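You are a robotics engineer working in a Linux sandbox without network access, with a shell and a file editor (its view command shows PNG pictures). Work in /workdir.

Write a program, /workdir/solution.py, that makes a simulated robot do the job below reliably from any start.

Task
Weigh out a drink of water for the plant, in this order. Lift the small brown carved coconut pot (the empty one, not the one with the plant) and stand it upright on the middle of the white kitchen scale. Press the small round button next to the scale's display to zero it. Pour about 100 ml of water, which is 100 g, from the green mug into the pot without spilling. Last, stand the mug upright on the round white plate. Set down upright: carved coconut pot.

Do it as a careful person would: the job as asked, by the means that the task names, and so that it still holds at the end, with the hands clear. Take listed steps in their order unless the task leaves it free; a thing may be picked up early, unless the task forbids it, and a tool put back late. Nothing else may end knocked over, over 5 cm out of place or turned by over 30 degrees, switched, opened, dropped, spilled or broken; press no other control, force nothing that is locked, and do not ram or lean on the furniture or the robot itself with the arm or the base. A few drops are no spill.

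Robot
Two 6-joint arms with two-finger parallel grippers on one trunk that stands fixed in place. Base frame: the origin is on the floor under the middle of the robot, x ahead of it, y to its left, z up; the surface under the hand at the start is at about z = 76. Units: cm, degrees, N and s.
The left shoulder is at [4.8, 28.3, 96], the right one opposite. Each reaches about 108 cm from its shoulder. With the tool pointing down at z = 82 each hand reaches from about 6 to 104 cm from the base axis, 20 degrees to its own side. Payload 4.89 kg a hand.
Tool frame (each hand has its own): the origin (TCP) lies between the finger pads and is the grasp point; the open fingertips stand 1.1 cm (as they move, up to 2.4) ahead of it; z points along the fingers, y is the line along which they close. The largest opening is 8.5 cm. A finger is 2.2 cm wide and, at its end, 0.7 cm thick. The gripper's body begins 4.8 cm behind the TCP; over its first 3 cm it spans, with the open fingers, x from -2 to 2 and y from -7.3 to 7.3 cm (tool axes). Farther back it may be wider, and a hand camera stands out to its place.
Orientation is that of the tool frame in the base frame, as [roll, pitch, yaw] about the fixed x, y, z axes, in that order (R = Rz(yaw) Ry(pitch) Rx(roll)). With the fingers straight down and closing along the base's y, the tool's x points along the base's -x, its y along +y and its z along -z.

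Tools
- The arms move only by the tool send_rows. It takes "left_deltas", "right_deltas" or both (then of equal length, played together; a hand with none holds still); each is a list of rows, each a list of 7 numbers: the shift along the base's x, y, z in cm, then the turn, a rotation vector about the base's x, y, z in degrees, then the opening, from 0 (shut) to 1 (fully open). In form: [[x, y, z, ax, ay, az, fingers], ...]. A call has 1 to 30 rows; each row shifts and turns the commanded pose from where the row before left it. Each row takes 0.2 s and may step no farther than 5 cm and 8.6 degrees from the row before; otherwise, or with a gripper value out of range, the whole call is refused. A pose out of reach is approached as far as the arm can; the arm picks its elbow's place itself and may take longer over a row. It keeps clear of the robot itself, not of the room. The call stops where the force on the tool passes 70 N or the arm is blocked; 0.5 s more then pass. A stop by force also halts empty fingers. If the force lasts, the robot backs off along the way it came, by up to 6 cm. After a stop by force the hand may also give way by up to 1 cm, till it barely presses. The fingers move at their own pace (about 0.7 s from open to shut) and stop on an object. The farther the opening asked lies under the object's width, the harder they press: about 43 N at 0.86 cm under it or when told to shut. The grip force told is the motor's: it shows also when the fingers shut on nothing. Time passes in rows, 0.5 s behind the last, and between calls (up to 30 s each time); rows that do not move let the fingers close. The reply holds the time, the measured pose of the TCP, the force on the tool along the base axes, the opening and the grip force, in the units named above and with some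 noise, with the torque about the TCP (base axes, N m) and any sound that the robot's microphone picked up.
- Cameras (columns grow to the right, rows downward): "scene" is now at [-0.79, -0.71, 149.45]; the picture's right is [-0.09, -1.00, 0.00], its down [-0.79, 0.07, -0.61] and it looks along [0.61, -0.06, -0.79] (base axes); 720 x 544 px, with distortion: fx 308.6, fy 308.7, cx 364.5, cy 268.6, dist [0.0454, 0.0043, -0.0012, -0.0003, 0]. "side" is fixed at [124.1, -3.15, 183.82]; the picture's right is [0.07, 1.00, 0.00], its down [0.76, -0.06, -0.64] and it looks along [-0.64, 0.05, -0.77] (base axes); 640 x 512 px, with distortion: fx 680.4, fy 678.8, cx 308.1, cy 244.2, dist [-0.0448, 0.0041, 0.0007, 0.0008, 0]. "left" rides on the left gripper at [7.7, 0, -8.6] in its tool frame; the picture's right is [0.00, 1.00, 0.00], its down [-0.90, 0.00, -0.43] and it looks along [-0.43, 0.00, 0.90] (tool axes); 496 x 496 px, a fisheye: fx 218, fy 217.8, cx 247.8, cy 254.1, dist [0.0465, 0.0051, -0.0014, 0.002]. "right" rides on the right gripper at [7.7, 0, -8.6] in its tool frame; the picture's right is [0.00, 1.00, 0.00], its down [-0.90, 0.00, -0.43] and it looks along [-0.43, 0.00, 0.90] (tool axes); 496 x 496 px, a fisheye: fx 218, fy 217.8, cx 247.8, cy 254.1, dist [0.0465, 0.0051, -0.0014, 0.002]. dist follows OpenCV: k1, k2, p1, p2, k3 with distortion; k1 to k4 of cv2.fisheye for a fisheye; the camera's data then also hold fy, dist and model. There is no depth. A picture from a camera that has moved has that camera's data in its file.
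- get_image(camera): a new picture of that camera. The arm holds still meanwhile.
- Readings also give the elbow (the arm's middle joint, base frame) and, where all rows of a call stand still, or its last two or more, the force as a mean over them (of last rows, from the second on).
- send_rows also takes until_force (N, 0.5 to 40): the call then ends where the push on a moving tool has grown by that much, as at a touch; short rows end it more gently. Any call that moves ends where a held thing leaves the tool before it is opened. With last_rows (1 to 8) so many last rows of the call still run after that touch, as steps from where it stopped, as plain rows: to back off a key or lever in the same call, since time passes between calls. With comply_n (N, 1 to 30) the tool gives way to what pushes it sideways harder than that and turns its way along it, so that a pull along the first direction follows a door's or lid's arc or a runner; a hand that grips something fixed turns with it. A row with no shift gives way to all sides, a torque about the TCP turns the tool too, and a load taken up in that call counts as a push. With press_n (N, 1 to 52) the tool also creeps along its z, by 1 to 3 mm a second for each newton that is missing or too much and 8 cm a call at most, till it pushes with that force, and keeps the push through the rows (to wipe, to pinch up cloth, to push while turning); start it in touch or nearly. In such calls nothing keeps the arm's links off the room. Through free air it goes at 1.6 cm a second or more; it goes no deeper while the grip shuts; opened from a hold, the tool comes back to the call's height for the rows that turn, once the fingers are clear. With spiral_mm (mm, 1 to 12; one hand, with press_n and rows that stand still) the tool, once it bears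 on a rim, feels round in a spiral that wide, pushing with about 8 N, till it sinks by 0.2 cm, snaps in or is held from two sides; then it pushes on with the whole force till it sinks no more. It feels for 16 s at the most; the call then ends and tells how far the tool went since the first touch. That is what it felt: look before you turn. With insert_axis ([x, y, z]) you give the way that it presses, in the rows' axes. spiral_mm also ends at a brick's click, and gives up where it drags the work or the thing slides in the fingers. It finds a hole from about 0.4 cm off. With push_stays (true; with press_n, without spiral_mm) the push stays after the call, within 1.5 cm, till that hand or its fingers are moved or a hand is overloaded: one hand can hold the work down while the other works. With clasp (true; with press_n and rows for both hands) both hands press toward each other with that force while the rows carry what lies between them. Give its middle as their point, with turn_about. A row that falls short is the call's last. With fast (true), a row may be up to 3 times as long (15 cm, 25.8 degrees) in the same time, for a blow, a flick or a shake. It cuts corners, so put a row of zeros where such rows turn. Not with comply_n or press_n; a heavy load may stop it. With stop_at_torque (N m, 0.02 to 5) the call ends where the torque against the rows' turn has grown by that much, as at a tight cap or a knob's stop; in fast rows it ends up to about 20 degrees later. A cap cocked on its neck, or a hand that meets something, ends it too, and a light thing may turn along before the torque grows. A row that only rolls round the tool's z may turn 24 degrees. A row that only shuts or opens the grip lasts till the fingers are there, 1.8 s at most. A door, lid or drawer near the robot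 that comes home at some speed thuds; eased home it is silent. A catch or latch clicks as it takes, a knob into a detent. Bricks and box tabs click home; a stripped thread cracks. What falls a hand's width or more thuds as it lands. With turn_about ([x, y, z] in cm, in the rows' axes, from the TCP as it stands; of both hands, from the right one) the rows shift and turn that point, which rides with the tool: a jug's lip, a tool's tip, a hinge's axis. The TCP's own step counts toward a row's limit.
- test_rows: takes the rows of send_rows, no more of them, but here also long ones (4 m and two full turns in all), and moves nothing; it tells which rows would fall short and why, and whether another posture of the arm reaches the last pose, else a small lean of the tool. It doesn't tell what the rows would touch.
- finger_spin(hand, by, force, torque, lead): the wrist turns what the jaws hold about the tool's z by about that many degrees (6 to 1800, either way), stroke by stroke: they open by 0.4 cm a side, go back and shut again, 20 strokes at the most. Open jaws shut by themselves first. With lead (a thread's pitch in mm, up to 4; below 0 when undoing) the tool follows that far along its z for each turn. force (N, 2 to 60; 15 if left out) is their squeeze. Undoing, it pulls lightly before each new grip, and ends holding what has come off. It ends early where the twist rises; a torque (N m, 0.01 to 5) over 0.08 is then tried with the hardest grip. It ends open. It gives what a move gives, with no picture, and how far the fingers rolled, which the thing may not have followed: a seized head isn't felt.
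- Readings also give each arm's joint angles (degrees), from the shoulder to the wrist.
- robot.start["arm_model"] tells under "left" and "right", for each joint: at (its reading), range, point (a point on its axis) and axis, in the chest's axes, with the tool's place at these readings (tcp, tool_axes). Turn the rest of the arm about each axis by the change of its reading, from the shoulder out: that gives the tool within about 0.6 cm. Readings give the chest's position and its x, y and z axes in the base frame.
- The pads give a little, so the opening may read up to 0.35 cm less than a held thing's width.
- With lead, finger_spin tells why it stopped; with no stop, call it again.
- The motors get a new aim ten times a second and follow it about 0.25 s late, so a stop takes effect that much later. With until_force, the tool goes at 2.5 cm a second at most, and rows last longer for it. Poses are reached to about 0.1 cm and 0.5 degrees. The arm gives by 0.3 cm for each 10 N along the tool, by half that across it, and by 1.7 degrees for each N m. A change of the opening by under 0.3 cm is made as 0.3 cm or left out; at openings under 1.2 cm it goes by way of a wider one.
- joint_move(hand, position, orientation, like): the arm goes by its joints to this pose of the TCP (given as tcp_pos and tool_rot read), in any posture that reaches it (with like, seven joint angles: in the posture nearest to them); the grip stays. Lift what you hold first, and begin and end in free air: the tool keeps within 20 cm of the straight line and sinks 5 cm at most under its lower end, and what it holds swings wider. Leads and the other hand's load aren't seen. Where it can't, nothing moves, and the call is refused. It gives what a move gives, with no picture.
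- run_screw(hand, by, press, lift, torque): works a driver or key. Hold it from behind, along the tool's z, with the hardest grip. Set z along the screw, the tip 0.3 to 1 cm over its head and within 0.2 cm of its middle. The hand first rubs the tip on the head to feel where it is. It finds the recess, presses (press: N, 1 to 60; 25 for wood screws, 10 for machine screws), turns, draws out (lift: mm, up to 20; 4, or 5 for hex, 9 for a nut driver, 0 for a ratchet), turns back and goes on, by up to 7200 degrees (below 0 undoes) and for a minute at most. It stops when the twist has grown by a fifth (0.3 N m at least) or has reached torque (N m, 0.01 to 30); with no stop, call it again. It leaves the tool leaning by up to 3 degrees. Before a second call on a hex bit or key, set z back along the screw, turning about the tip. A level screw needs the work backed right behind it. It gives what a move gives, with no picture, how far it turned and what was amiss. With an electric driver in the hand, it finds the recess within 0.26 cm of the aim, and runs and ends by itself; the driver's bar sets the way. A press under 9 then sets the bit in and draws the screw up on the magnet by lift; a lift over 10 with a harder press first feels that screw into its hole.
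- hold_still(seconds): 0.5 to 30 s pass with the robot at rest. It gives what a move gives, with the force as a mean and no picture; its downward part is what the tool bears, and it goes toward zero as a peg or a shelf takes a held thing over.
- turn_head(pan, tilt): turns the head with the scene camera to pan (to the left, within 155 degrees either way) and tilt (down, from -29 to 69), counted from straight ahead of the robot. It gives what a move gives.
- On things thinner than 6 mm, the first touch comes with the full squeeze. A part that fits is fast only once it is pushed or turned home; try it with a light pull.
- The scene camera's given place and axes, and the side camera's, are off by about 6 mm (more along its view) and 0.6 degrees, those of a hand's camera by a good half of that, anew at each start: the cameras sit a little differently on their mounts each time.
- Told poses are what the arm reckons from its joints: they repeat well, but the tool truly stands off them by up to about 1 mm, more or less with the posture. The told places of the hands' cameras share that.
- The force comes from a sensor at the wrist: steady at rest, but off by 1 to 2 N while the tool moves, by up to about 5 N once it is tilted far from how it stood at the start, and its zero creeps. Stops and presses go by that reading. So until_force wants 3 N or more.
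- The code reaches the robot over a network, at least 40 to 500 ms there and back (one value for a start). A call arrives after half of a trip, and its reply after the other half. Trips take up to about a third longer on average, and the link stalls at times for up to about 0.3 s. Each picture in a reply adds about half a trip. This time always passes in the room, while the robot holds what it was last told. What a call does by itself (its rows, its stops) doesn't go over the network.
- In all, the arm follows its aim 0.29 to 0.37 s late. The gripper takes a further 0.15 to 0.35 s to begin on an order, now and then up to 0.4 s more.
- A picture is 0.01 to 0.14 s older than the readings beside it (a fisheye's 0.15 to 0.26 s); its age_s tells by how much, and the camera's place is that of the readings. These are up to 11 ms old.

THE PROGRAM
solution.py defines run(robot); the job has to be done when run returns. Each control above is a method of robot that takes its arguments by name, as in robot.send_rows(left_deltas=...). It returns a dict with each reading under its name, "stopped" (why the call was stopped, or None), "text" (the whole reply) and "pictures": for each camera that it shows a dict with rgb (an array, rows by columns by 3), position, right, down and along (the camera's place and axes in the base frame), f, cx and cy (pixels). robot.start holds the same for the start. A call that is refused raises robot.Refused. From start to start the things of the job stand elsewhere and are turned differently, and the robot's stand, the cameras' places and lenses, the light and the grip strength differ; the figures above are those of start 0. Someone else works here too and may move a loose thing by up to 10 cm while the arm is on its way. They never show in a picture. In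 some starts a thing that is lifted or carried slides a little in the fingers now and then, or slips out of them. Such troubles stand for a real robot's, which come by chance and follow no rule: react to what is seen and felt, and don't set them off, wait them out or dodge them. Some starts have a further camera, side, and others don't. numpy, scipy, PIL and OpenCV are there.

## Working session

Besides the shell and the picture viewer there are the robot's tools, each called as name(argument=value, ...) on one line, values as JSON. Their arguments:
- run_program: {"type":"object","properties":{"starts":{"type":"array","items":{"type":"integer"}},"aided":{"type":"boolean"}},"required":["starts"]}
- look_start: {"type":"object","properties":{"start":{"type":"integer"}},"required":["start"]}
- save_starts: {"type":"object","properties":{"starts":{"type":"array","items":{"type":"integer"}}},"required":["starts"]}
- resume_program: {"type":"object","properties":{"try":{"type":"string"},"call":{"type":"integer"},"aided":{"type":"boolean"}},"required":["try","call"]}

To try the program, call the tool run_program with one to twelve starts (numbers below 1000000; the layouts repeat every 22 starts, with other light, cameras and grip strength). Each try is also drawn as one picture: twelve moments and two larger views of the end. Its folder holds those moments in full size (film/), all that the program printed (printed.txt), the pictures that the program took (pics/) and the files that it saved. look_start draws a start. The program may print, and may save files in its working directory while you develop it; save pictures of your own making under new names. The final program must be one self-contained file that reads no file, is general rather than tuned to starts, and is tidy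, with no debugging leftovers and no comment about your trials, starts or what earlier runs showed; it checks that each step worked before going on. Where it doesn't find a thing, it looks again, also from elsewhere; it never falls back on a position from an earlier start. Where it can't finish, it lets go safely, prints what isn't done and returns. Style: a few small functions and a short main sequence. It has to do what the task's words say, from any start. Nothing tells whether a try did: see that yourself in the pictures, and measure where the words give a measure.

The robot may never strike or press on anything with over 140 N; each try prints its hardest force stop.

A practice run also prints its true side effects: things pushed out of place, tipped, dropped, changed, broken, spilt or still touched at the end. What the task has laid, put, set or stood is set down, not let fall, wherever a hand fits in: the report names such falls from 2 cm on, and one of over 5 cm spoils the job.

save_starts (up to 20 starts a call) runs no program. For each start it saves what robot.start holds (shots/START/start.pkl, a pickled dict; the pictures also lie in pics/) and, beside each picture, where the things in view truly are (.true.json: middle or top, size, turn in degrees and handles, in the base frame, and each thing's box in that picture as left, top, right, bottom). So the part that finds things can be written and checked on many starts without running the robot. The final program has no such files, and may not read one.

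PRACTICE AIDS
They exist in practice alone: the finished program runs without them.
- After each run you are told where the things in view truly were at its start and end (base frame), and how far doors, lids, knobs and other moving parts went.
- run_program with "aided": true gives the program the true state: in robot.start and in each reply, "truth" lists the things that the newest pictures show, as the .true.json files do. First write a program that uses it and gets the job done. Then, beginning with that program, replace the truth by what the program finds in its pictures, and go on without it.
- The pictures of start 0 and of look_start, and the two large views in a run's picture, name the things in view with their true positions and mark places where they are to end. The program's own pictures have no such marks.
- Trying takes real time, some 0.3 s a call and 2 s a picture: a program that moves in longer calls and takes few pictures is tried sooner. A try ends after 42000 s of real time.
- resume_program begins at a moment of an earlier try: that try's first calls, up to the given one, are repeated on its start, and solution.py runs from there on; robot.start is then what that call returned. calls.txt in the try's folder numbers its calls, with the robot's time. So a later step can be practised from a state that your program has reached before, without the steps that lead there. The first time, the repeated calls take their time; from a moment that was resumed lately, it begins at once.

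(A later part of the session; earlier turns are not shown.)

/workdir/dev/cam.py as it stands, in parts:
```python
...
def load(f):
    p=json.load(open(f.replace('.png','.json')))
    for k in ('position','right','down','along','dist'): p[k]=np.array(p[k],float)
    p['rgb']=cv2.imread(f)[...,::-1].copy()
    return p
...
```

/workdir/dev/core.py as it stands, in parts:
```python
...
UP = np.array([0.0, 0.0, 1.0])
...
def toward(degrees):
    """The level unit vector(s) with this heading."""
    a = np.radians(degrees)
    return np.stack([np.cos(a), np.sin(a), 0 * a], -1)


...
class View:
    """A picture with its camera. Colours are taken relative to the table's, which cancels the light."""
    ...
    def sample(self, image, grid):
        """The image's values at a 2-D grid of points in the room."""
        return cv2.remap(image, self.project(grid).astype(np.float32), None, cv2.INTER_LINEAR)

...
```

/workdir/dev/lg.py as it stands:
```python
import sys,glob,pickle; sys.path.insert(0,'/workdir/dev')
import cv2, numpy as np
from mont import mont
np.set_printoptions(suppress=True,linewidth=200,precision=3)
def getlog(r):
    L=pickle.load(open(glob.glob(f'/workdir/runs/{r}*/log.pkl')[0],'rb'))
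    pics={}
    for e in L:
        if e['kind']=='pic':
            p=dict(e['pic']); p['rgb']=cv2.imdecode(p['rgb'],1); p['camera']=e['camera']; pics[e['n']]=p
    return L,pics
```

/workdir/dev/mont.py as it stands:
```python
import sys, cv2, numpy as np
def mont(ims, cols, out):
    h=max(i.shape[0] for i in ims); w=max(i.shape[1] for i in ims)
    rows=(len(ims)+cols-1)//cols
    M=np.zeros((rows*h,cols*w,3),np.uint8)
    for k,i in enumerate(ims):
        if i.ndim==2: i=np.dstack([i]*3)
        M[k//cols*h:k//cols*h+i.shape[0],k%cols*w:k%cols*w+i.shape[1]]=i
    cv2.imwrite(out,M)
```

```bash
cd /workdir/runs; for s in 1 3 4; do echo == $s; ls 012_start$s; cat 012_start$s/printed.txt | cut -c1-220; done
```

```text
== 1
calls.txt
film
film.png
log.pkl
pics
printed.txt
solution.py
  [2] see_scale share 0.96 [65.42 -9.87 77.69  1.  ] err [ 0.42  0.13 -0.11  1.  ]  
  [3] see_scale share 1.00 [65.11 -9.59 77.31  0.52] err [ 0.11  0.41 -0.49  0.52]  
  [4] see_scale share 1.00 [65.23 -9.44 77.56  0.47] err [ 0.23  0.56 -0.24  0.47]  
  [5] see_scale share 0.93 [ 65.24 -10.38  77.6    0.68] err [ 0.24 -0.38 -0.2   0.68]  
  [6] see_scale share 1.00 [ 65.19 -10.22  77.41   0.52] err [ 0.19 -0.22 -0.39  0.52]  
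calib right [-0.01 -0.38 -0.46 -0.19  0.02 -0.36 64.82 -9.96 77.72  0.27] 0.37
  [8] see_scale share 0.99 [64.36 -9.77 77.72  0.24] err [-0.64  0.23 -0.08  0.24]  
  [9] see_scale share 1.00 [ 64.55 -10.3   77.94   0.08] err [-0.45 -0.3   0.14  0.08]  
  [10] see_scale share 1.00 [ 64.49 -10.3   77.61  -0.2 ] err [-0.51 -0.3  -0.19 -0.2 ]  
  [11] see_scale share 0.95 [64.86 -9.48 77.56 -0.26] err [-0.14  0.52 -0.24 -0.26]  
  [12] see_scale share 1.00 [64.77 -9.52 78.02 -0.02] err [-0.23  0.48  0.22 -0.02]  
calib left [-0.3   0.45  0.29  0.23 -0.31  0.54 65.02 -9.95 77.69  0.52] 0.23
  [22] see_mouth share 0.99 [63.78 15.12 88.25] err [-0.02 -0.08  0.05]  
  [23] see_mouth share 1.00 [63.73 15.09 88.31] err [-0.07 -0.11  0.11]  
  [24] see_mouth share 0.77 [63.71 15.08 88.33] err [-0.09 -0.12  0.13]  
  [26] held left [ 65.9  15.4  91.4 279.6  -0.   40.2] F [-0.9 -0.2 -4.1] w 0.69 [64.0, 15.2, 85.1] tilt 2
  [27] held left [ 69.1  -9.6  91.5 279.6  -0.3  39.8] F [-0.4 -0.8 -3.6] w 0.69 [67.2, -9.8, 85.2] tilt 2
  [27] see_scale share 0.80 [64.93 -9.98 77.49  0.34] err [-0.07  0.02 -0.31  0.34]  
  ! send_rows 140.2 stopped in row 8 (left hand): the force on the tool changed by as much as was asked; the commanded pose now lies on the row's line []
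  [28] held left [ 69.2  -9.6  90.1 279.6  -0.3  39.9] F [-1.1 -0.6 -2. ] w 0.69 [67.2, -9.8, 83.8] tilt 2
  [29] see_mouth share 0.77 [66.96 -9.81 89.68] err [-0.04 -0.11  0.08]  
  [30] held right [ 56.5 -15.5  82.7 180.7   0.1  -0.1] F [0.  0.4 0.6] w 0.0 [48.8, 7.3, 80.3] tilt 0
  [30] see_scale share 0.97 [64.83 -9.93 77.74  0.16] err [-0.17  0.07 -0.06  0.16]  
  ! send_rows 174.6 stopped in row 13 (right hand): the force on the tool changed by as much as was asked; the commanded pose now lies on the row's li ['heard: click']
True [ 56.31 -15.44  80.22 180.2    0.1   -0.1 ]
  [31] held right [ 56.2 -15.5  82.7 180.2   0.1  -0.1] F [ 0.2 -0.7  0.3] w 0.0 [48.8, 7.3, 80.3] tilt 0
  [34] see_mug share 0.96 [48.35  5.82 84.48 79.  ] err [-0.14 -0.01 -0.02  1.  ]  
  [35] see_mug share 0.98 [48.36  5.84 84.52 78.  ] err [-0.12  0.01  0.02  0.  ]  
  [36] see_mug share 0.84 [48.39  5.82 84.64 78.  ] err [-0.1  -0.02  0.14  0.  ]  
  [38] held right [ 48.4   5.8  81.9 220.   24.9  -0.1] F [1.6 0.1 2. ] w 7.23 [48.8, 7.3, 80.3] tilt 0
  [39] held right [ 48.4   5.7  84.9 220.   24.9  -0.1] F [ 1.3 -0.9 -3.4] w 7.23 [48.8, 7.2, 83.2] tilt 0
  [40] held right [ 51.  -15.7  85.3 149.7  24.9   0.7] F [-0.1  0.1 -4.5] w 7.23 [52.5, -15.6, 83.5] tilt 1
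  [41] held right [ 63.2 -23.3  87.2  90.3  25.   -0.4] F [-1.2  0.9 -5. ] w 7.23 [64.2, -24.5, 85.5] tilt 1
  [42] held right [ 66.9 -20.3  92.7  90.3  25.   -0.4] F [-1.8  0.8 -4.9] w 7.23 [67.8, -21.5, 91.0] tilt 1
  [43] held right [ 66.8 -14.2  95.8  89.9  -0.3   0.3] F [ 0.1  0.2 -4. ] w 7.23 [67.8, -16.0, 94.8] tilt 25
  [44] held right [ 38.9 -12.   85.2 120.   25.    0. ] F [ 0.   0.4 -4.5] w 7.23 [40.4, -12.6, 83.5] tilt 0
  [44] see_plate share 0.30 [ 38.52 -12.29  77.94] err [-0.28  0.31 -0.06]  
  [45] held right [ 38.4 -12.4  85.2 120.   25.    0. ] F [-0.4  0.8 -4.9] w 7.23 [39.9, -13.0, 83.5] tilt 0
  [45] see_plate share 0.36 [ 38.47 -12.27  77.95] err [-0.33  0.33 -0.05]  
  ! send_rows 275.9 stopped in row 13 (right hand): the force on the tool changed by as much as was asked; the commanded pose now lies on the row's li []
  [46] held right [ 38.4 -12.4  82.8 119.9  25.    0.1] F [-0.3  0.7 -3.7] w 7.23 [39.8, -13.0, 81.1] tilt 0
real 453
== 3
calls.txt
film
film.png
log.pkl
pics
printed.txt
solution.py
  [2] see_scale share 1.00 [64.62 -9.93 77.84  0.58] err [-0.38  0.07  0.04  0.58]  
  [3] see_scale share 1.00 [ 64.77 -10.14  78.04   0.19] err [-0.23 -0.14  0.24  0.19]  
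  [4] see_scale share 1.00 [ 64.69 -10.3   78.07   0.28] err [-0.31 -0.3   0.27  0.28]  
  [5] see_scale share 0.92 [64.73 -9.68 77.84  0.42] err [-0.27  0.32  0.04  0.42]  
  [6] see_scale share 1.00 [64.86 -9.87 78.3   0.1 ] err [-0.14  0.13  0.5   0.1 ]  
calib right [-0.04  0.22  0.34 -0.05 -0.04  0.13 64.94 -9.97 77.79  0.44] 0.37
  [8] see_scale share 1.00 [64.41 -9.88 77.96  0.59] err [-0.59  0.12  0.16  0.59]  
  [9] see_scale share 1.00 [ 64.75 -10.03  78.65   0.25] err [-0.25 -0.03  0.85  0.25]  
  [10] see_scale share 1.00 [ 64.34 -10.56  78.64   0.2 ] err [-0.66 -0.56  0.84  0.2 ]  
  [11] see_scale share 0.92 [64.49 -9.27 78.42  0.35] err [-0.51  0.73  0.62  0.35]  
  [12] see_scale share 1.00 [65.04 -9.82 78.88  0.15] err [0.04 0.18 1.08 0.15]  
calib left [-0.19  0.08  1.09  0.18 -0.14  0.04 64.95 -9.95 77.71  0.37] 0.83
  [22] see_mouth share 0.99 [63.77 15.1  88.18] err [-0.03 -0.1  -0.02]  
  [23] see_mouth share 1.00 [63.69 15.06 88.32] err [-0.11 -0.14  0.12]  
  [24] see_mouth share 0.74 [63.7  15.05 88.33] err [-0.1  -0.15  0.13]  
  [26] held left [ 66.   15.6  91.2 281.   -0.2  40. ] F [-0.3 -0.5 -2.5] w 0.68 [64.1, 15.2, 85.1] tilt 1
  [27] held left [ 69.1  -9.4  91.2 281.3   0.2  40.1] F [-0.6 -0.9 -2.1] w 0.68 [67.1, -9.8, 85.0] tilt 1
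  [27] see_scale share 0.68 [ 64.86 -10.    77.54   0.31] err [-0.14  0.   -0.26  0.31]  
  ! send_rows 136.9 stopped in row 8 (left hand): the force on the tool changed by as much as was asked; the commanded pose now lies on the row's line []
  [28] held left [ 69.1  -9.4  89.9 281.3   0.2  40. ] F [-0.2 -1.  -0.1] w 0.68 [67.2, -9.8, 83.7] tilt 1
  [29] see_mouth share 0.70 [ 67.04 -10.02  89.8 ] err [-0.16 -0.22  0.2 ]  
  [30] held right [ 56.4 -15.5  82.7 180.3  -0.    0.1] F [-0.3  0.3  0.2] w 0.0 [42.5, -10.7, 80.3] tilt 0
  [30] see_scale share 0.90 [ 64.99 -10.03  77.73  -0.04] err [-0.01 -0.03 -0.07 -0.04]  
  ! send_rows 170.1 stopped in row 13 (right hand): the force on the tool changed by as much as was asked; the commanded pose now lies on the row's li ['heard: click']
True [ 56.42 -15.51  80.26 180.3   -0.2   -0.4 ]
  [31] held right [ 56.4 -15.5  82.7 179.8  -0.    0.1] F [-0.3  0.7 -0.1] w 0.0 [42.5, -10.7, 80.3] tilt 0
  [34] see_mug share 0.93 [ 43.91 -10.39  84.49 196.  ] err [-0.04 -0.08 -0.01  1.  ]  
  [35] see_mug share 0.99 [ 43.9  -10.42  84.54 196.  ] err [-0.05 -0.1   0.04  1.  ]  
  [36] see_mug share 0.86 [ 43.87 -10.34  84.64 197.  ] err [-0.08 -0.03  0.14  2.  ]  
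  [38] held right [ 44.  -10.4  82.  338.6  25.2   0.1] F [1.4 1.2 3. ] w 7.15 [42.5, -10.7, 80.3] tilt 0
  [39] held right [ 44.  -10.5  85.  338.6  25.    0.1] F [ 0.   0.6 -5.2] w 7.15 [42.5, -10.8, 83.2] tilt 0
  [40] held right [ 50.9 -15.7  85.2 150.3  25.1   0. ] F [-0.3  0.  -3.8] w 7.15 [52.3, -15.6, 83.4] tilt 0
  [41] held right [ 63.4 -23.5  87.3  90.1  25.1   0. ] F [-1.3  0.1 -3.3] w 7.15 [64.2, -24.7, 85.6] tilt 0
  [42] held right [ 67.1 -20.4  92.9  90.1  25.1   0. ] F [-1.1 -0.7 -3.9] w 7.15 [67.9, -21.6, 91.1] tilt 0
  [43] held right [ 67.1 -14.3  95.9  89.7   0.4  -0.4] F [-0.4 -0.1 -4.1] w 7.15 [67.9, -16.2, 94.8] tilt 25
  [44] held right [ 36.5 -30.9  85.2 119.9  25.8   0. ] F [-0.9  0.  -2.9] w 7.15 [37.8, -31.5, 83.4] tilt 1
  [44] see_plate share 0.39 [ 36.48 -32.31  77.93] err [ 0.08 -0.21 -0.07]  
  [45] held right [ 36.4 -32.2  85.4 119.9  25.2  -0.2] F [-1.   0.1 -3.1] w 7.15 [37.8, -32.8, 83.6] tilt 0
  [45] see_plate share 0.30 [ 36.12 -31.98  77.93] err [-0.28  0.12 -0.07]  
  [46] held right [ 36.1 -31.9  85.2 120.4  25.2  -0.2] F [-1.1 -0.8 -3.1] w 7.15 [37.4, -32.5, 83.5] tilt 0
  [46] see_plate share 0.40 [ 36.54 -32.31  77.93] err [ 0.14 -0.21 -0.07]  
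  [47] held right [ 36.4 -32.2  85.3 120.   25.    0.1] F [-0.5  0.1 -3.2] w 7.15 [37.8, -32.8, 83.5] tilt 0
  [47] see_plate share 0.39 [ 36.28 -31.85  77.94] err [-0.12  0.25 -0.06]  
  ! send_rows 281.1 stopped in row 13 (right hand): the force on the tool changed by as much as was asked; the commanded pose now lies on the row's li []
  [48] held right [ 36.4 -32.2  82.8 120.   25.    0.1] F [-0.5 -0.9 -2.3] w 7.15 [37.8, -32.8, 81.1] tilt 0
real 496
== 4
calls.txt
film
film.png
log.pkl
pics
printed.txt
solution.py
  [2] see_scale share 0.98 [59.58 -5.29 77.99  0.46] err [-0.42 -0.29  0.19  0.46]  
  [3] see_scale share 1.00 [60.03 -5.32 78.19  0.19] err [ 0.03 -0.32  0.39  0.19]  
  [4] see_scale share 1.00 [59.98 -5.49 78.02 -0.07] err [-0.02 -0.49  0.22 -0.07]  
  [5] see_scale share 0.93 [59.56 -4.98 77.92  0.07] err [-0.44  0.02  0.12  0.07]  
  [6] see_scale share 1.00 [59.67 -5.04 78.24  0.13] err [-0.33 -0.04  0.44  0.13]  
calib right [ 0.2   0.05  0.25  0.43 -0.15 -0.28 59.97 -5.02 77.91 -0.07] 0.28
  [8] see_scale share 0.96 [59.94 -5.15 78.08  1.46] err [-0.06 -0.15  0.28  1.46]  
  [9] see_scale share 1.00 [60.27 -4.8  78.5   0.8 ] err [0.27 0.2  0.7  0.8 ]  
  [10] see_scale share 1.00 [59.99 -5.34 78.55  0.45] err [-0.01 -0.34  0.75  0.45]  
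  [11] see_scale share 0.93 [59.52 -4.92 78.5   0.62] err [-0.48  0.08  0.7   0.62]  
  [12] see_scale share 1.00 [60.04 -5.23 78.6   0.65] err [ 0.04 -0.23  0.8   0.65]  
calib left [ 0.2  -0.31  0.65  0.13 -0.07 -0.8  59.94 -4.96 77.87 -0.  ] 0.62
  [15] see_mouth share 0.98 [58.65 20.11 88.42] err [-0.15 -0.09  0.22]  
  [16] see_mouth share 1.00 [58.66 20.09 88.44] err [-0.14 -0.11  0.24]  
  [17] see_mouth share 0.33 None err None true [68.5 20.5 88.2]
  [20] see_mouth share 0.97 [68.37 20.48 88.35] err [-0.13 -0.02  0.15]  
  [21] see_mouth share 0.94 [68.38 20.48 88.37] err [-0.12 -0.02  0.17]  
  [22] see_mouth share 0.79 [68.39 20.43 88.3 ] err [-0.11 -0.07  0.1 ]  
  [24] held left [ 70.4  21.6  91.6 300.2  -0.   39.7] F [ 0.4 -1.1 -0.6] w 0.64 [68.6, 20.6, 85.3] tilt 0
  [25] held left [ 63.7  -3.8  91.4 300.3   0.1  40.2] F [ 0.6 -1.3  0.2] w 0.64 [61.9, -4.8, 85.1] tilt 0
  [25] see_scale share 0.92 [59.94 -4.99 77.91  0.18] err [-0.06  0.01  0.11  0.18]  
  ! send_rows 119.4 stopped in row 8 (left hand): the force on the tool changed by as much as was asked; the commanded pose now lies on the row's line []
  [26] held left [ 63.8  -3.8  90.  300.3   0.1  40.1] F [ 1.5 -1.9  1.4] w 0.64 [62.0, -4.8, 83.7] tilt 0
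  [27] see_mouth share 0.78 [61.9  -5.02 89.76] err [-0.1  -0.22  0.16]  
  [28] held right [ 51.3 -10.5  82.9 179.8  -0.2   0.1] F [-0.3 -0.1  0.2] w 0.0 [30.0, 8.8, 80.3] tilt 0
  [28] see_scale share 0.99 [59.88 -5.08 77.9  -0.2 ] err [-0.12 -0.08  0.1  -0.2 ]  
  ! send_rows 145.9 stopped in row 13 (right hand): the force on the tool changed by as much as was asked; the commanded pose now lies on the row's li ['heard: click']
True [ 51.27 -10.48  80.24 179.8    0.3    0.  ]
  [29] held right [ 51.2 -10.5  82.8 179.8   0.3   0. ] F [ 0.1 -0.1  0. ] w 0.0 [30.0, 8.8, 80.3] tilt 0
  [32] see_mug share 0.94 [ 28.98   9.85  84.6  314.  ] err [ 0.03 -0.03  0.1   0.  ]  
  [33] see_mug share 0.98 [ 29.02   9.83  84.61 314.  ] err [ 0.06 -0.05  0.11  0.  ]  
  [34] see_mug share 0.77 [ 28.99   9.86  84.66 314.  ] err [ 0.04 -0.02  0.16  0.  ]  
  [36] held right [ 29.1  10.   82.  172.1  25.    0.1] F [-0.6  0.4  2.3] w 7.24 [30.0, 9.0, 80.3] tilt 0
  [37] held right [ 29.1  10.   85.  172.1  25.    0. ] F [ 0.1  0.2 -3.2] w 7.24 [30.1, 9.0, 83.3] tilt 0
  [38] held right [ 46.  -10.7  85.4 149.9  25.    0. ] F [-0.3  0.2 -2.9] w 7.24 [46.6, -12.0, 83.7] tilt 0
  [39] held right [ 58.4 -18.6  87.4  90.2  24.9   0. ] F [-0.5  0.8 -3. ] w 7.24 [57.6, -19.7, 85.7] tilt 0
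  [40] held right [ 62.1 -15.6  92.9  89.7  25.4   0. ] F [-0.5  0.4 -3.2] w 7.21 [61.3, -16.6, 91.1] tilt 0
  [41] held right [62.  -9.4 95.9 89.9 -0.3 -0.1] F [ 0.4 -0.5 -3.7] w 7.21 [61.2, -11.1, 94.7] tilt 25
  [42] held right [ 35.2 -33.4  85.5 119.9  24.8  -0.1] F [ 0.   0.7 -2.7] w 7.21 [35.0, -34.8, 83.7] tilt 0
  [42] see_plate share 0.40 [ 35.37 -34.23  78.1 ] err [-0.03 -0.23  0.1 ]  
  [43] held right [ 35.5 -34.2  85.5 119.9  24.8  -0.1] F [ 0.1  0.5 -3. ] w 7.21 [35.3, -35.6, 83.7] tilt 0
  [43] see_plate share 0.41 [ 35.2  -33.78  78.1 ] err [-0.2   0.22  0.1 ]  
  [44] held right [ 35.4 -33.8  85.4 120.3  25.1   0.4] F [-0.4  0.7 -3.1] w 7.21 [35.2, -35.1, 83.7] tilt 0
  [44] see_plate share 0.40 [ 35.55 -34.15  78.1 ] err [ 0.15 -0.15  0.1 ]  
  [45] held right [ 35.7 -34.2  85.4 119.9  24.9  -0.1] F [-0.1  0.5 -3. ] w 7.21 [35.5, -35.6, 83.7] tilt 0
  [45] see_plate share 0.40 [ 35.27 -34.22  78.1 ] err [-0.13 -0.22  0.1 ]  
  ! send_rows 223.6 stopped in row 13 (right hand): the force on the tool changed by as much as was asked; the commanded pose now lies on the row's li []
  [46] held right [ 35.7 -34.2  82.8 119.9  24.9   0. ] F [-0.1 -0.2 -2. ] w 7.21 [35.5, -35.5, 81.1] tilt 0
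real 429
```

```bash
cd /workdir/dev; cat > t_find.py <<'E'
from lg import *
import core
from core import *
for r in ['012_start1','012_start3','012_start5','012_start6','012_start7']:
    L,P=getlog(r)
    print(r,[(n,P[n]['camera']) for n in P if 12<n<24])
L,P=getlog('012_start1')
mont([P[n]['rgb'][...,::-1] for n in (13,14,15,16,17,18)],3,'m1.png')
E
python3 t_find.py; sed -n 1,200p ../runs/012_start1/calls.txt | cut -c1-150 | sed -n 40,75p
```

```text
012_start1 [(13, 'scene'), (14, 'scene'), (15, 'scene'), (16, 'left'), (17, 'scene'), (18, 'scene'), (19, 'scene'), (20, 'left'), (21, 'right'), (22, 'left'), (23, 'left')]
012_start3 [(13, 'scene'), (14, 'scene'), (15, 'scene'), (16, 'left'), (17, 'scene'), (18, 'scene'), (19, 'scene'), (20, 'left'), (21, 'right'), (22, 'left'), (23, 'left')]
012_start5 [(13, 'scene'), (14, 'scene'), (15, 'scene'), (16, 'scene'), (17, 'scene'), (18, 'scene'), (19, 'left'), (20, 'right'), (21, 'left'), (22, 'left'), (23, 'left')]
012_start6 [(13, 'scene'), (14, 'scene'), (15, 'scene'), (16, 'scene'), (17, 'scene'), (18, 'scene'), (19, 'left'), (20, 'right'), (21, 'left'), (22, 'left'), (23, 'left')]
012_start7 [(13, 'scene'), (14, 'scene'), (15, 'scene'), (16, 'left'), (17, 'scene'), (18, 'scene'), (19, 'scene'), (20, 'left'), (21, 'right'), (22, 'left'), (23, 'left')]
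40 78.5 s get_image
41 80.7 s turn_head
42 81.3 s get_image
43 83.6 s turn_head
44 84.1 s get_image
45 85.0 s get_image
46 87.2 s turn_head
47 87.7 s get_image
48 89.7 s turn_head
49 90.2 s get_image
50 92.6 s turn_head
51 93.1 s get_image
52 94.0 s get_image
53 94.9 s get_image
54 97.9 s send_rows
55 99.6 s send_rows
56 106.6 s send_rows
57 108.1 s hold_still
58 108.6 s get_image
59 111.0 s send_rows
60 112.5 s hold_still
61 113.0 s get_image
62 115.5 s send_rows
63 117.1 s hold_still
64 117.6 s get_image
65 122.8 s send_rows
66 124.4 s hold_still
67 124.9 s get_image
68 127.3 s send_rows
69 129.8 s send_rows
70 131.3 s hold_still
71 131.8 s get_image
72 135.1 s send_rows
73 136.6 s hold_still
74 137.1 s get_image
75 140.2 s send_rows
```

View /workdir/dev/m1.png

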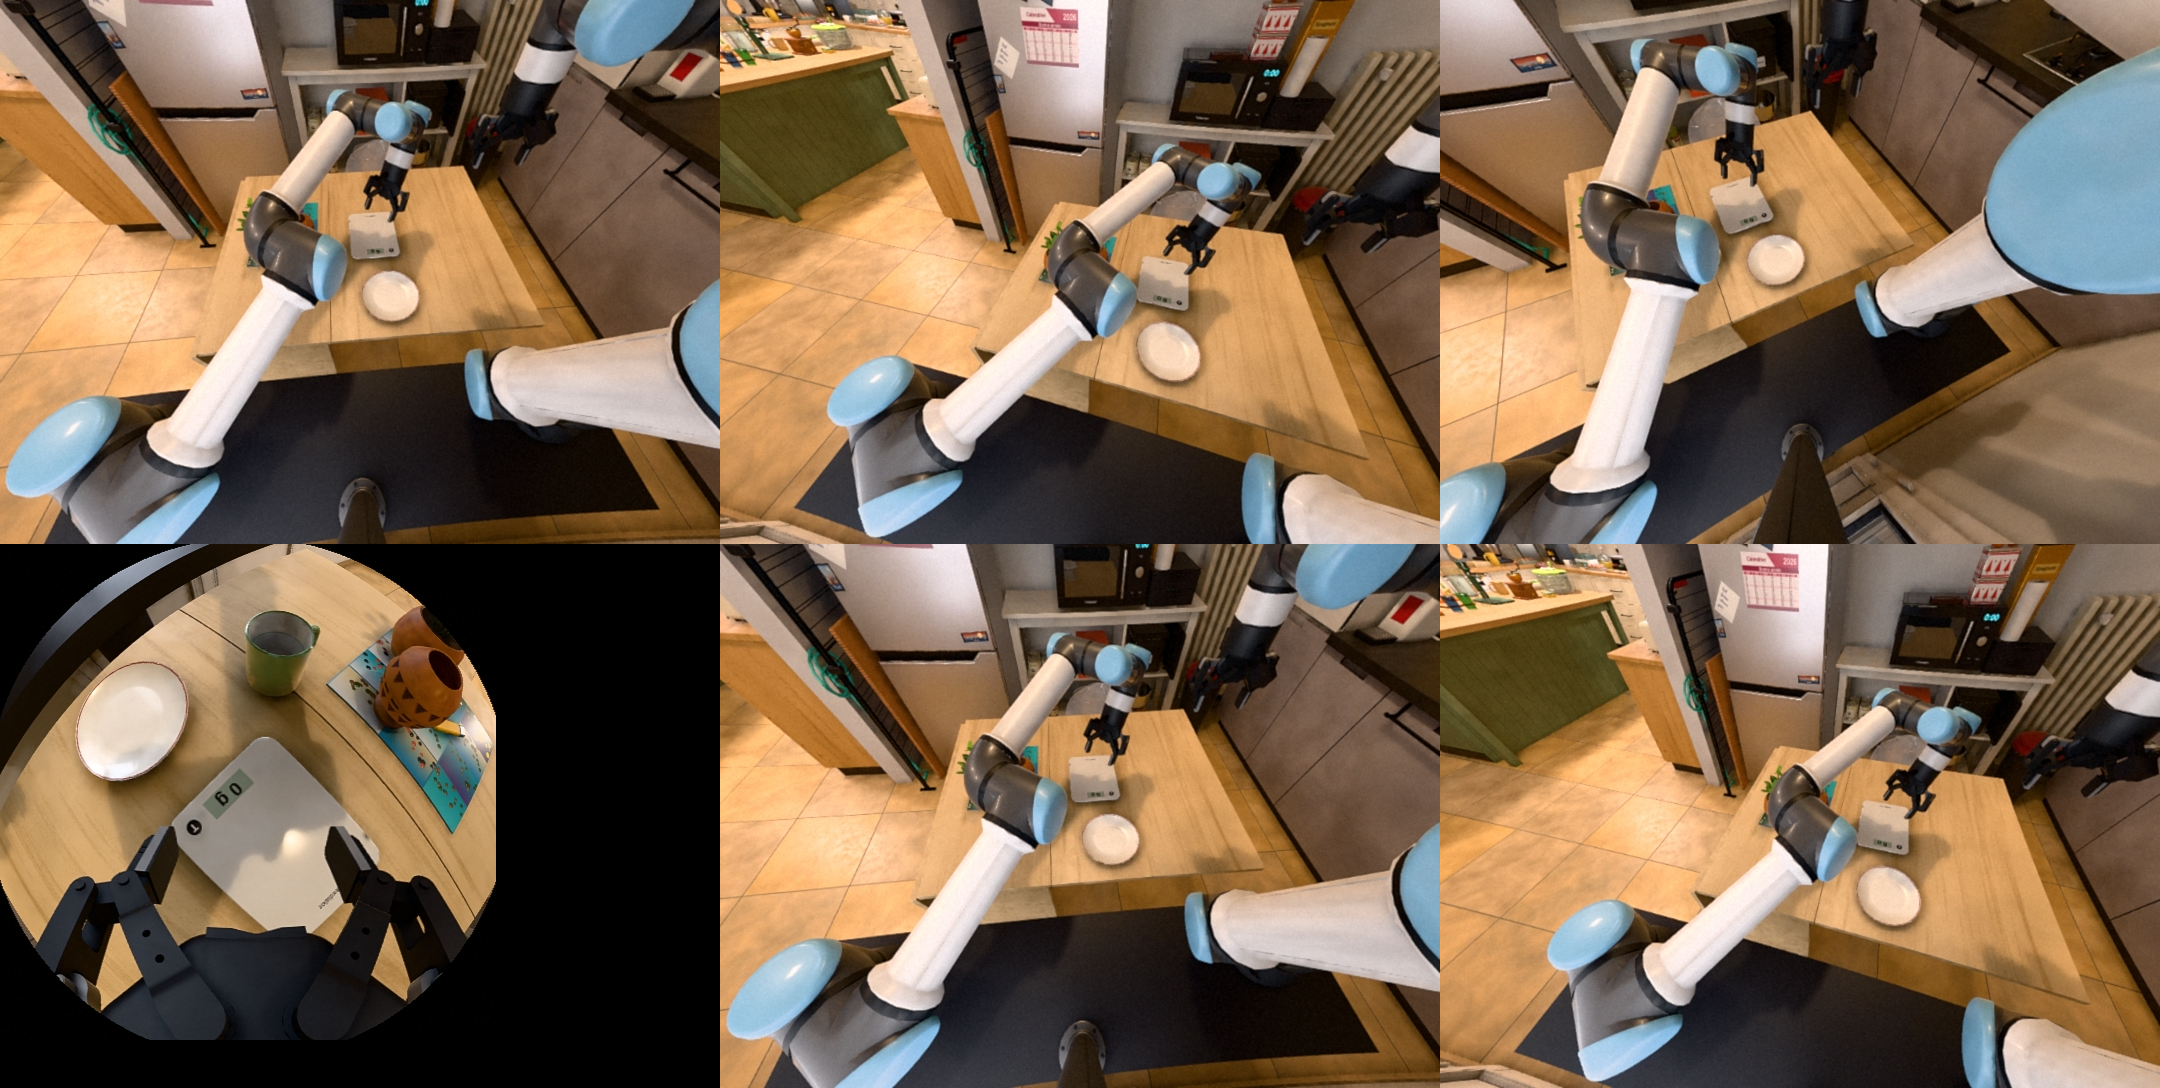

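```bash
cd /workdir/dev; grep -n "survey_scale(left)" -A2 ../runs/012_start1/solution.py; cat > t_mug.py <<'E'
from lg import *
import core
from core import *
ims=[]
for r in ['011_start2','012_start1','012_start3','012_start4','012_start5','012_start6','012_start7']:
    L,P=getlog(r)
    es=[e for e in L if e['kind']=='see_mug' and e['result'] is not None][-3:]
    n=es[-1]['n']
    print(r,[e['n'] for e in es])
    for k in [e['n'] for e in es]+[n+2]:
        v=View(P[k],es[-1]['mount'] if es[-1].get('mount') is not None else np.zeros(6))
        c=es[-1]['result'][:3]
        d=c-v.place; a=np.degrees(np.arctan2(d[1],d[0]))
        u=np.arange(-4.5,4.5,0.03)
        G=c+(-u[:,None,None])*toward(a)+u[None,:,None]*toward(a-90)
        ims.append(v.sample(P[k]['rgb'][...,::-1].copy(),G))
ims=[ims[i*4+j] for j in range(4) for i in range(7)]
mont(ims,7,'m1.png')
E
python3 t_mug.py
```

```text
488:        scale = survey_scale(left)
489-        left.travel(PARKED["left"])
490-        mouth = stand_pot_on_scale(left, scale)
011_start2 [27, 28, 29]
012_start1 [34, 35, 36]
012_start3 [34, 35, 36]
012_start4 [32, 33, 34]
012_start5 [33, 34, 35]
012_start6 [33, 34, 35]
012_start7 [34, 35, 36]
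```

View /workdir/dev/m1.png

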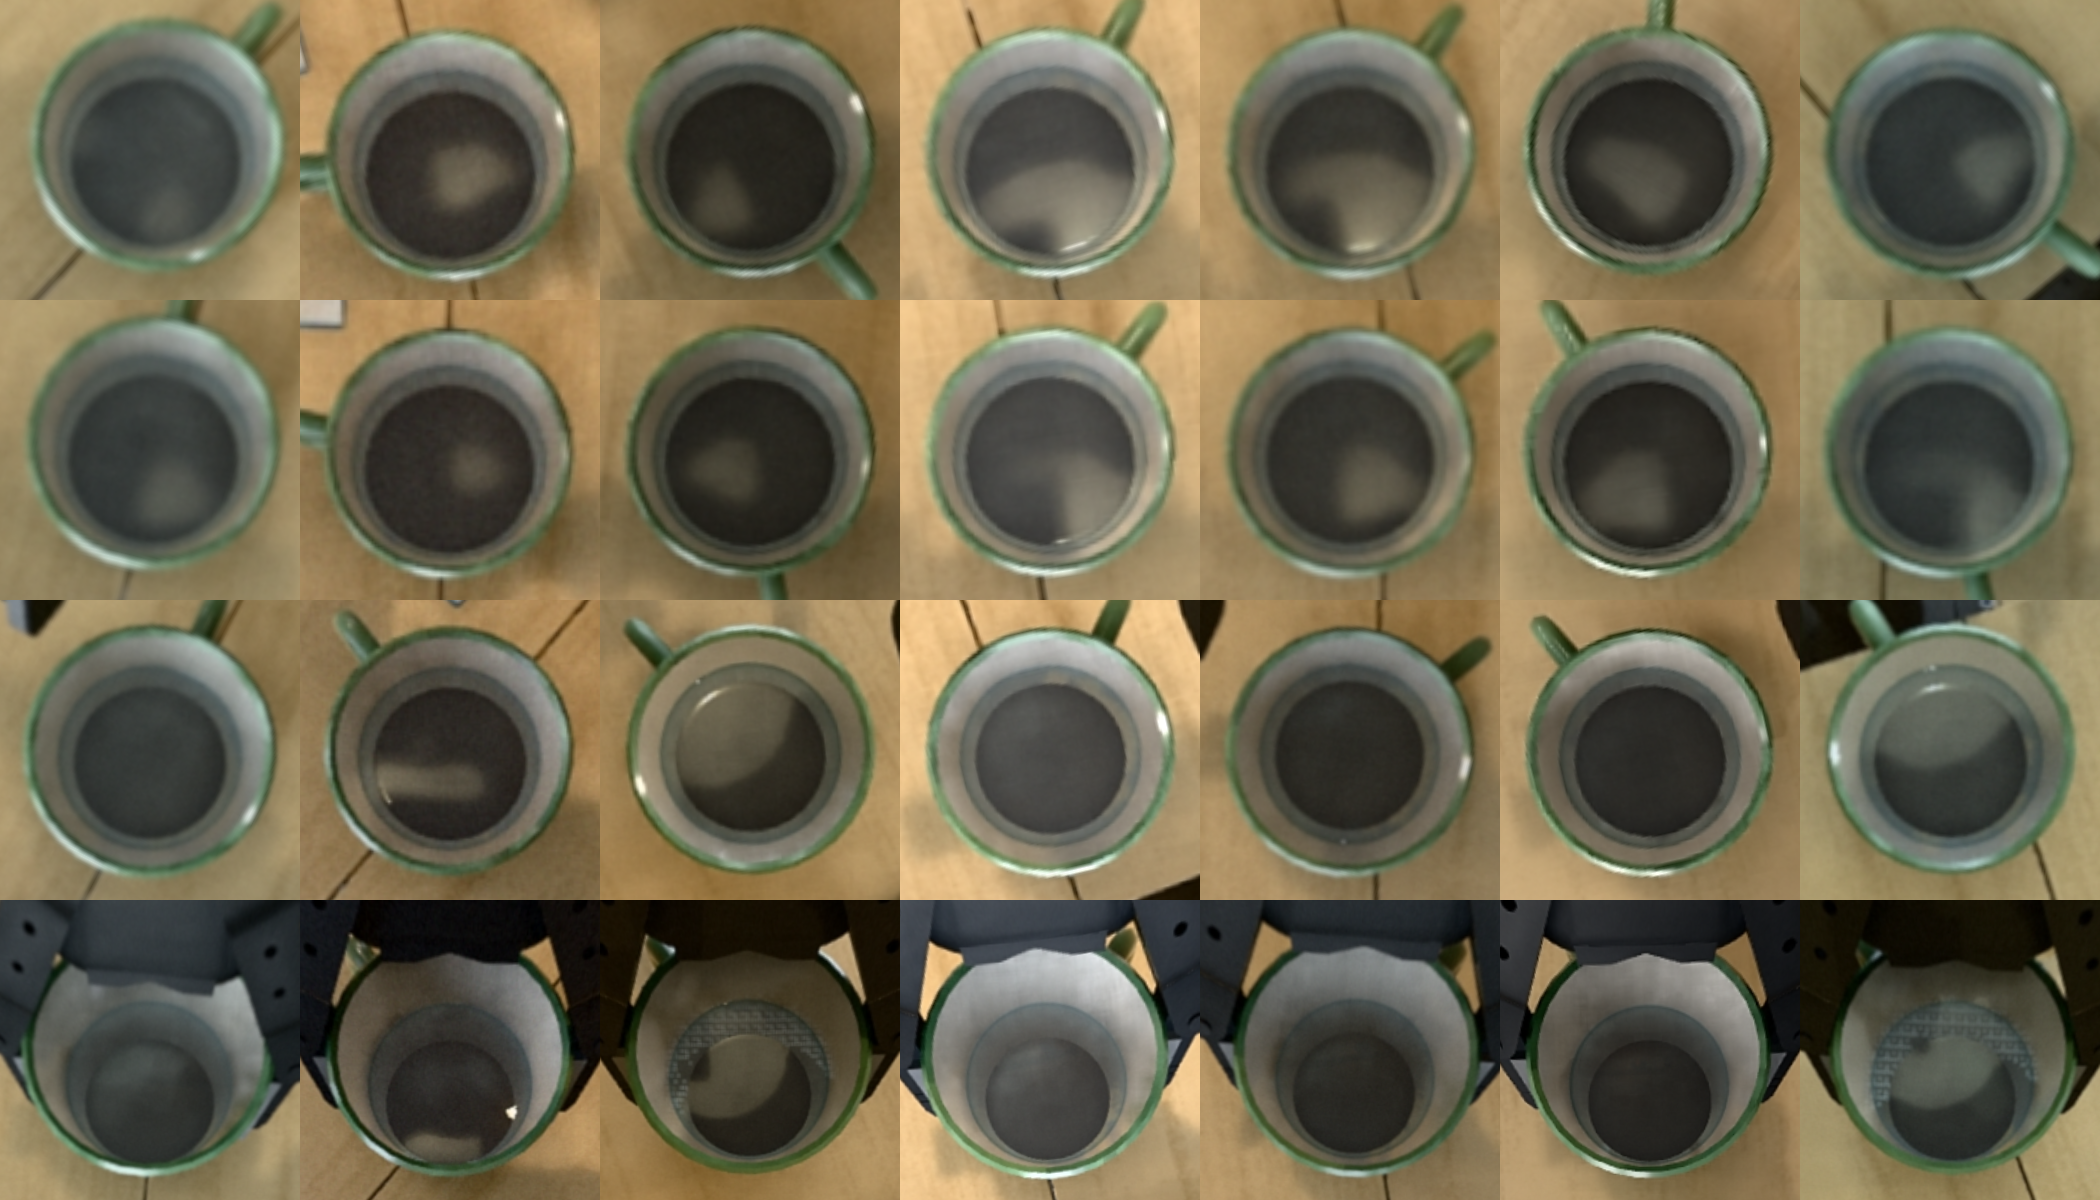

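```bash
cd /workdir/dev; cat > t_mug2.py <<'E'
from lg import *
import core
from core import *
ims=[]
for r in ['011_start2','012_start1','012_start3','012_start4','012_start5','012_start6','012_start7']:
    L,P=getlog(r)
    es=[e for e in L if e['kind']=='see_mug' and e['result'] is not None][-3:]
    n=es[-1]['n']; out=[]
    for k,e in zip([e['n'] for e in es]+[n+2],es+[es[-1]]):
        v=View(P[k],es[-1]['mount'] if es[-1].get('mount') is not None else np.zeros(6))
        c=e['result'][:3].copy(); c[2]=84.5
        d=c-v.place; a=np.degrees(np.arctan2(d[1],d[0]))
        dep=np.arange(0,9,0.03)
        G=c+3.42*toward(a+np.arange(-150,150,1.))[None]-dep[:,None,None]*UP
        im=v.sample(P[k]['rgb'][...,::-1].copy(),G)
        br=v.sample(v.blue+v.green,G)[:,60:240].mean(1); li=v.sample(v.light,G)[:,60:240].mean(1)
        g=br[16:]-br[:-16]; i=20+g[20:200].argmax(); g2=li[:-16]-li[16:]; j=210+g2[210:].argmax()
        out.append((round(dep[i+8],2),round(g[i],2),round(dep[j+8],2)))
        im=np.clip(im*(140/np.median(im[30:80])),0,255).astype(np.uint8)
        for y in range(0,300,33): im[y,:8]=255
        ims.append(im)
    print(r,np.array(out).tolist())
ims=[ims[i*4+j] for j in range(4) for i in range(7)]
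mont(ims,7,'m1.png')
E
python3 t_mug2.py
```

```text
011_start2 [[4.32, 0.03999999910593033, 8.16], [4.35, 0.029999999329447746, 8.19], [4.26, 0.05000000074505806, 7.95], [4.08, 0.10999999940395355, 7.56]]
012_start1 [[3.27, 0.029999999329447746, 7.17], [3.33, 0.029999999329447746, 7.05], [3.39, 0.05000000074505806, 6.75], [3.18, 0.1599999964237213, 6.63]]
012_start3 [[3.3, 0.029999999329447746, 7.23], [3.39, 0.029999999329447746, 7.29], [3.51, 0.05999999865889549, 6.66], [3.15, 0.20999999344348907, 6.81]]
012_start4 [[3.18, 0.029999999329447746, 6.81], [3.15, 0.029999999329447746, 6.81], [3.24, 0.05000000074505806, 6.84], [3.12, 0.03999999910593033, 6.99]]
012_start5 [[3.15, 0.019999999552965164, 6.96], [3.27, 0.019999999552965164, 7.14], [3.21, 0.03999999910593033, 6.93], [3.03, 0.029999999329447746, 6.54]]
012_start6 [[3.6, 0.03999999910593033, 6.93], [3.54, 0.03999999910593033, 7.14], [3.45, 0.05999999865889549, 6.99], [3.3, 0.14000000059604645, 6.78]]
012_start7 [[3.48, 0.029999999329447746, 7.32], [3.24, 0.029999999329447746, 7.08], [3.27, 0.05999999865889549, 6.99], [3.12, 0.18000000715255737, 6.54]]
```

View /workdir/dev/m1.png

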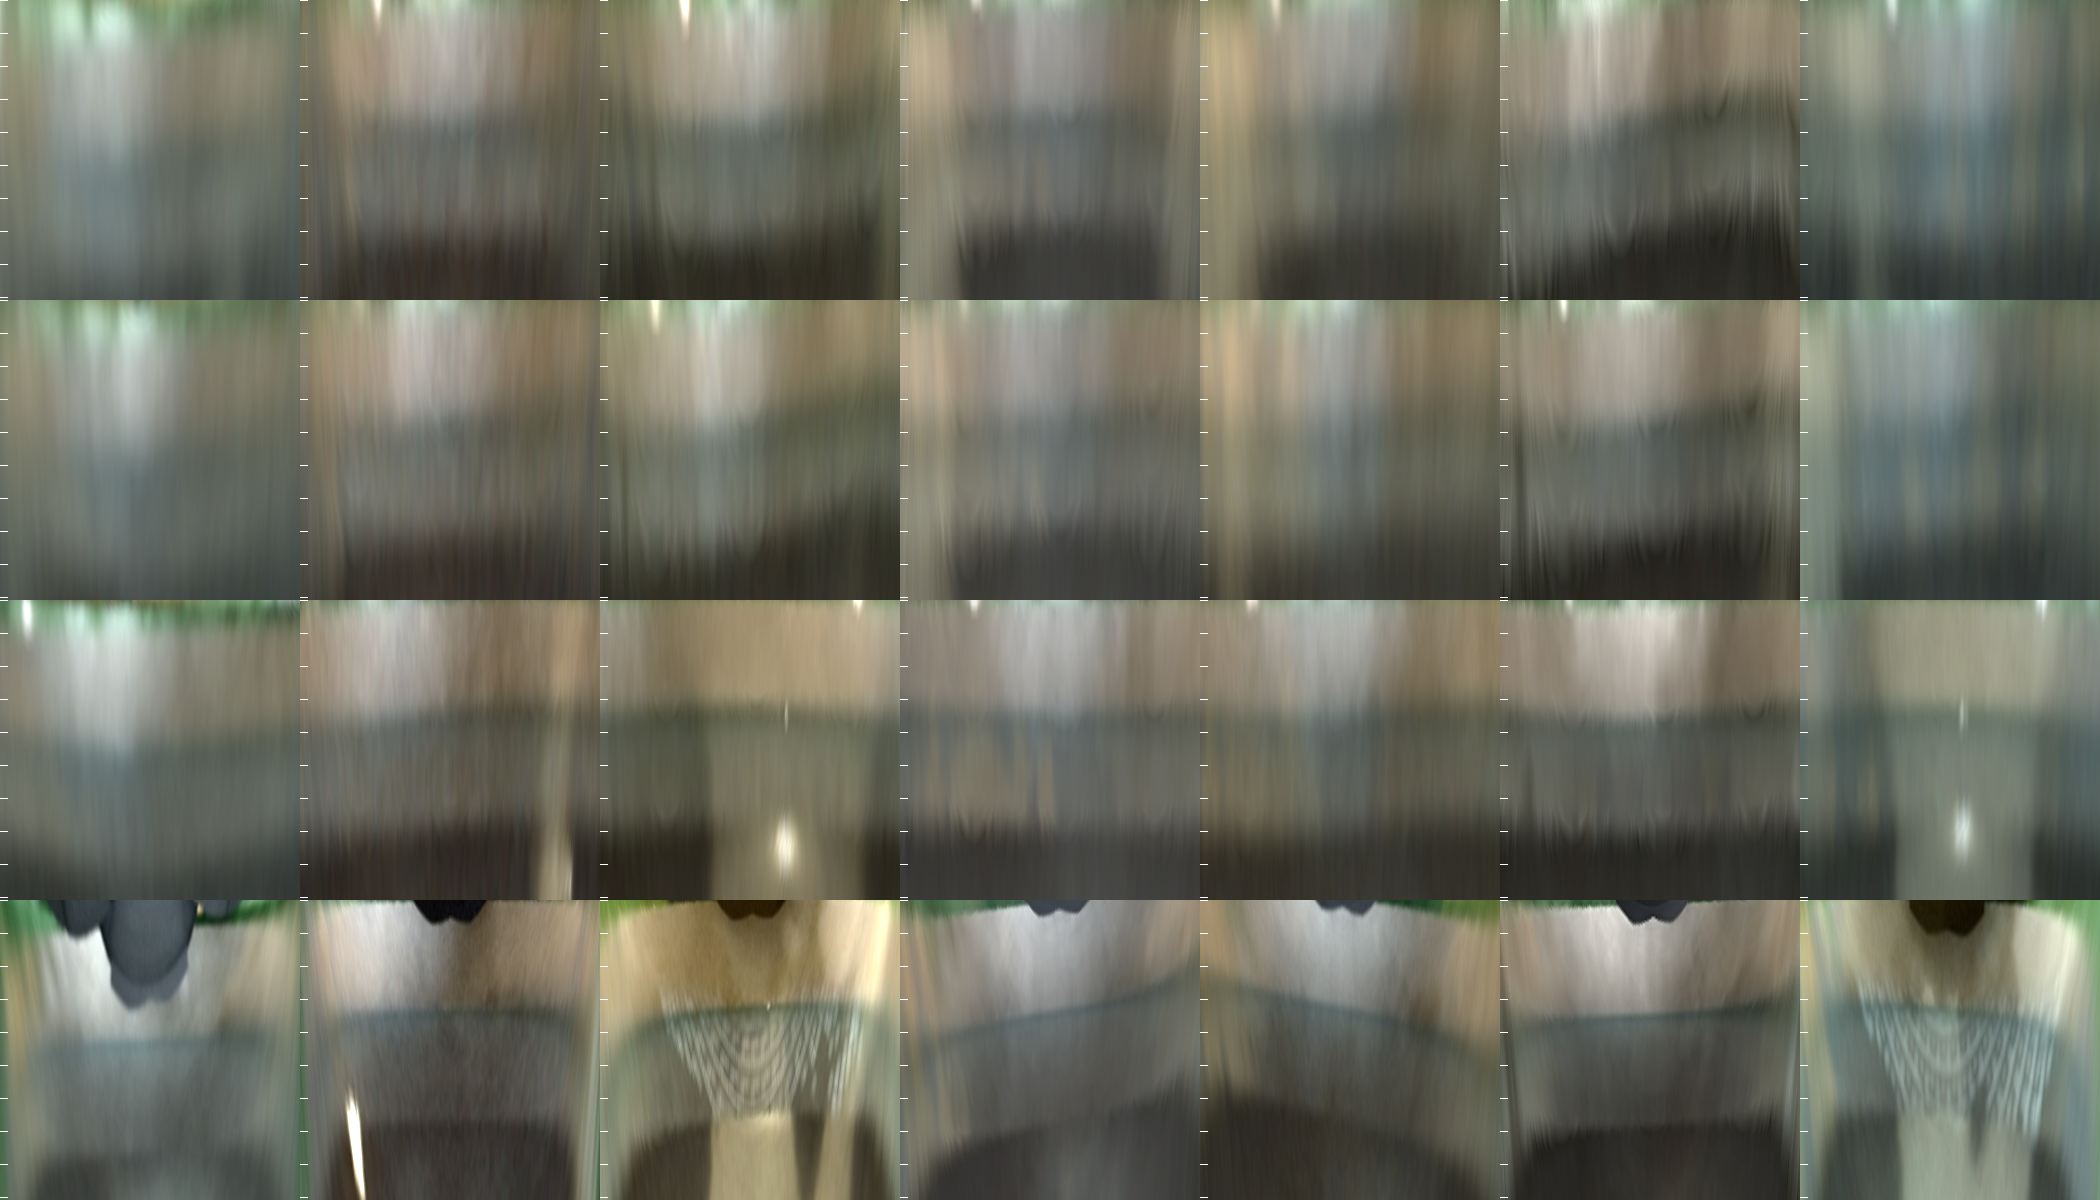

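```bash
cd /workdir/dev; cat col.py | head -20; ls ../shots/3 ../shots/3/pics; python3 -c "
import json
t=json.load(open('../shots/3/pics/000_scene.true.json'))
print(t if not isinstance(t,dict) else t.keys())
for x in (t['things'] if isinstance(t,dict) else t):
    if 'mug' in x['name'] or 'water' in x['name']: print(x)
"
```

```text
import sys,glob,json; sys.path.insert(0,'/workdir/dev')
from mont import *; from cam import *
def T(i):
    t={}
    for f in glob.glob(f'/workdir/shots/{i}/pics/*.true.json'):
        for x in json.load(open(f))['things']: t[x['name']]=x
    return t
def feat(rgb):
    l=np.log(rgb.astype(np.float32)+8)
    return np.stack([l[...,1]-l[...,0],l[...,2]-l[...,1],l.mean(-1)],-1)
if __name__=='__main__':
  for cam in ('scene','right'):
    out={}
    for i in range(40):
        p=load(f'shots/{i}/pics/000_{cam}.png'); t=T(i)
        w=np.median(feat(plane(p,[55,-5,76],[0,-1,0],[-1,0,0],35,25,1)).reshape(-1,3),0)
        out.setdefault('wood',[]).append(w)
        def at(n,P):
            uv=project(p,P); c=cv2.getRectSubPix(p['rgb'],(3,3),tuple(map(float,uv)))
            out.setdefault(n,[]).append(feat(c).reshape(-1,3).mean(0)-w)
../shots/3:
pics
start.pkl

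../shots/3/pics:
000_left.json
000_left.png
000_left.true.json
000_right.json
000_right.png
000_right.true.json
000_scene.json
000_scene.png
000_scene.true.json
000_side.json
000_side.png
000_side.true.json
dict_keys(['time_s', 'things'])
{'name': 'mug', 'centre': [42.5, -10.7, 80.3], 'size': [10.5, 7.5, 8.5], 'yaw': -165.0, 'tilt': 0, 'foot_top_z': [76.0, 84.5], 'box': [352, 242, 378, 279]}
```

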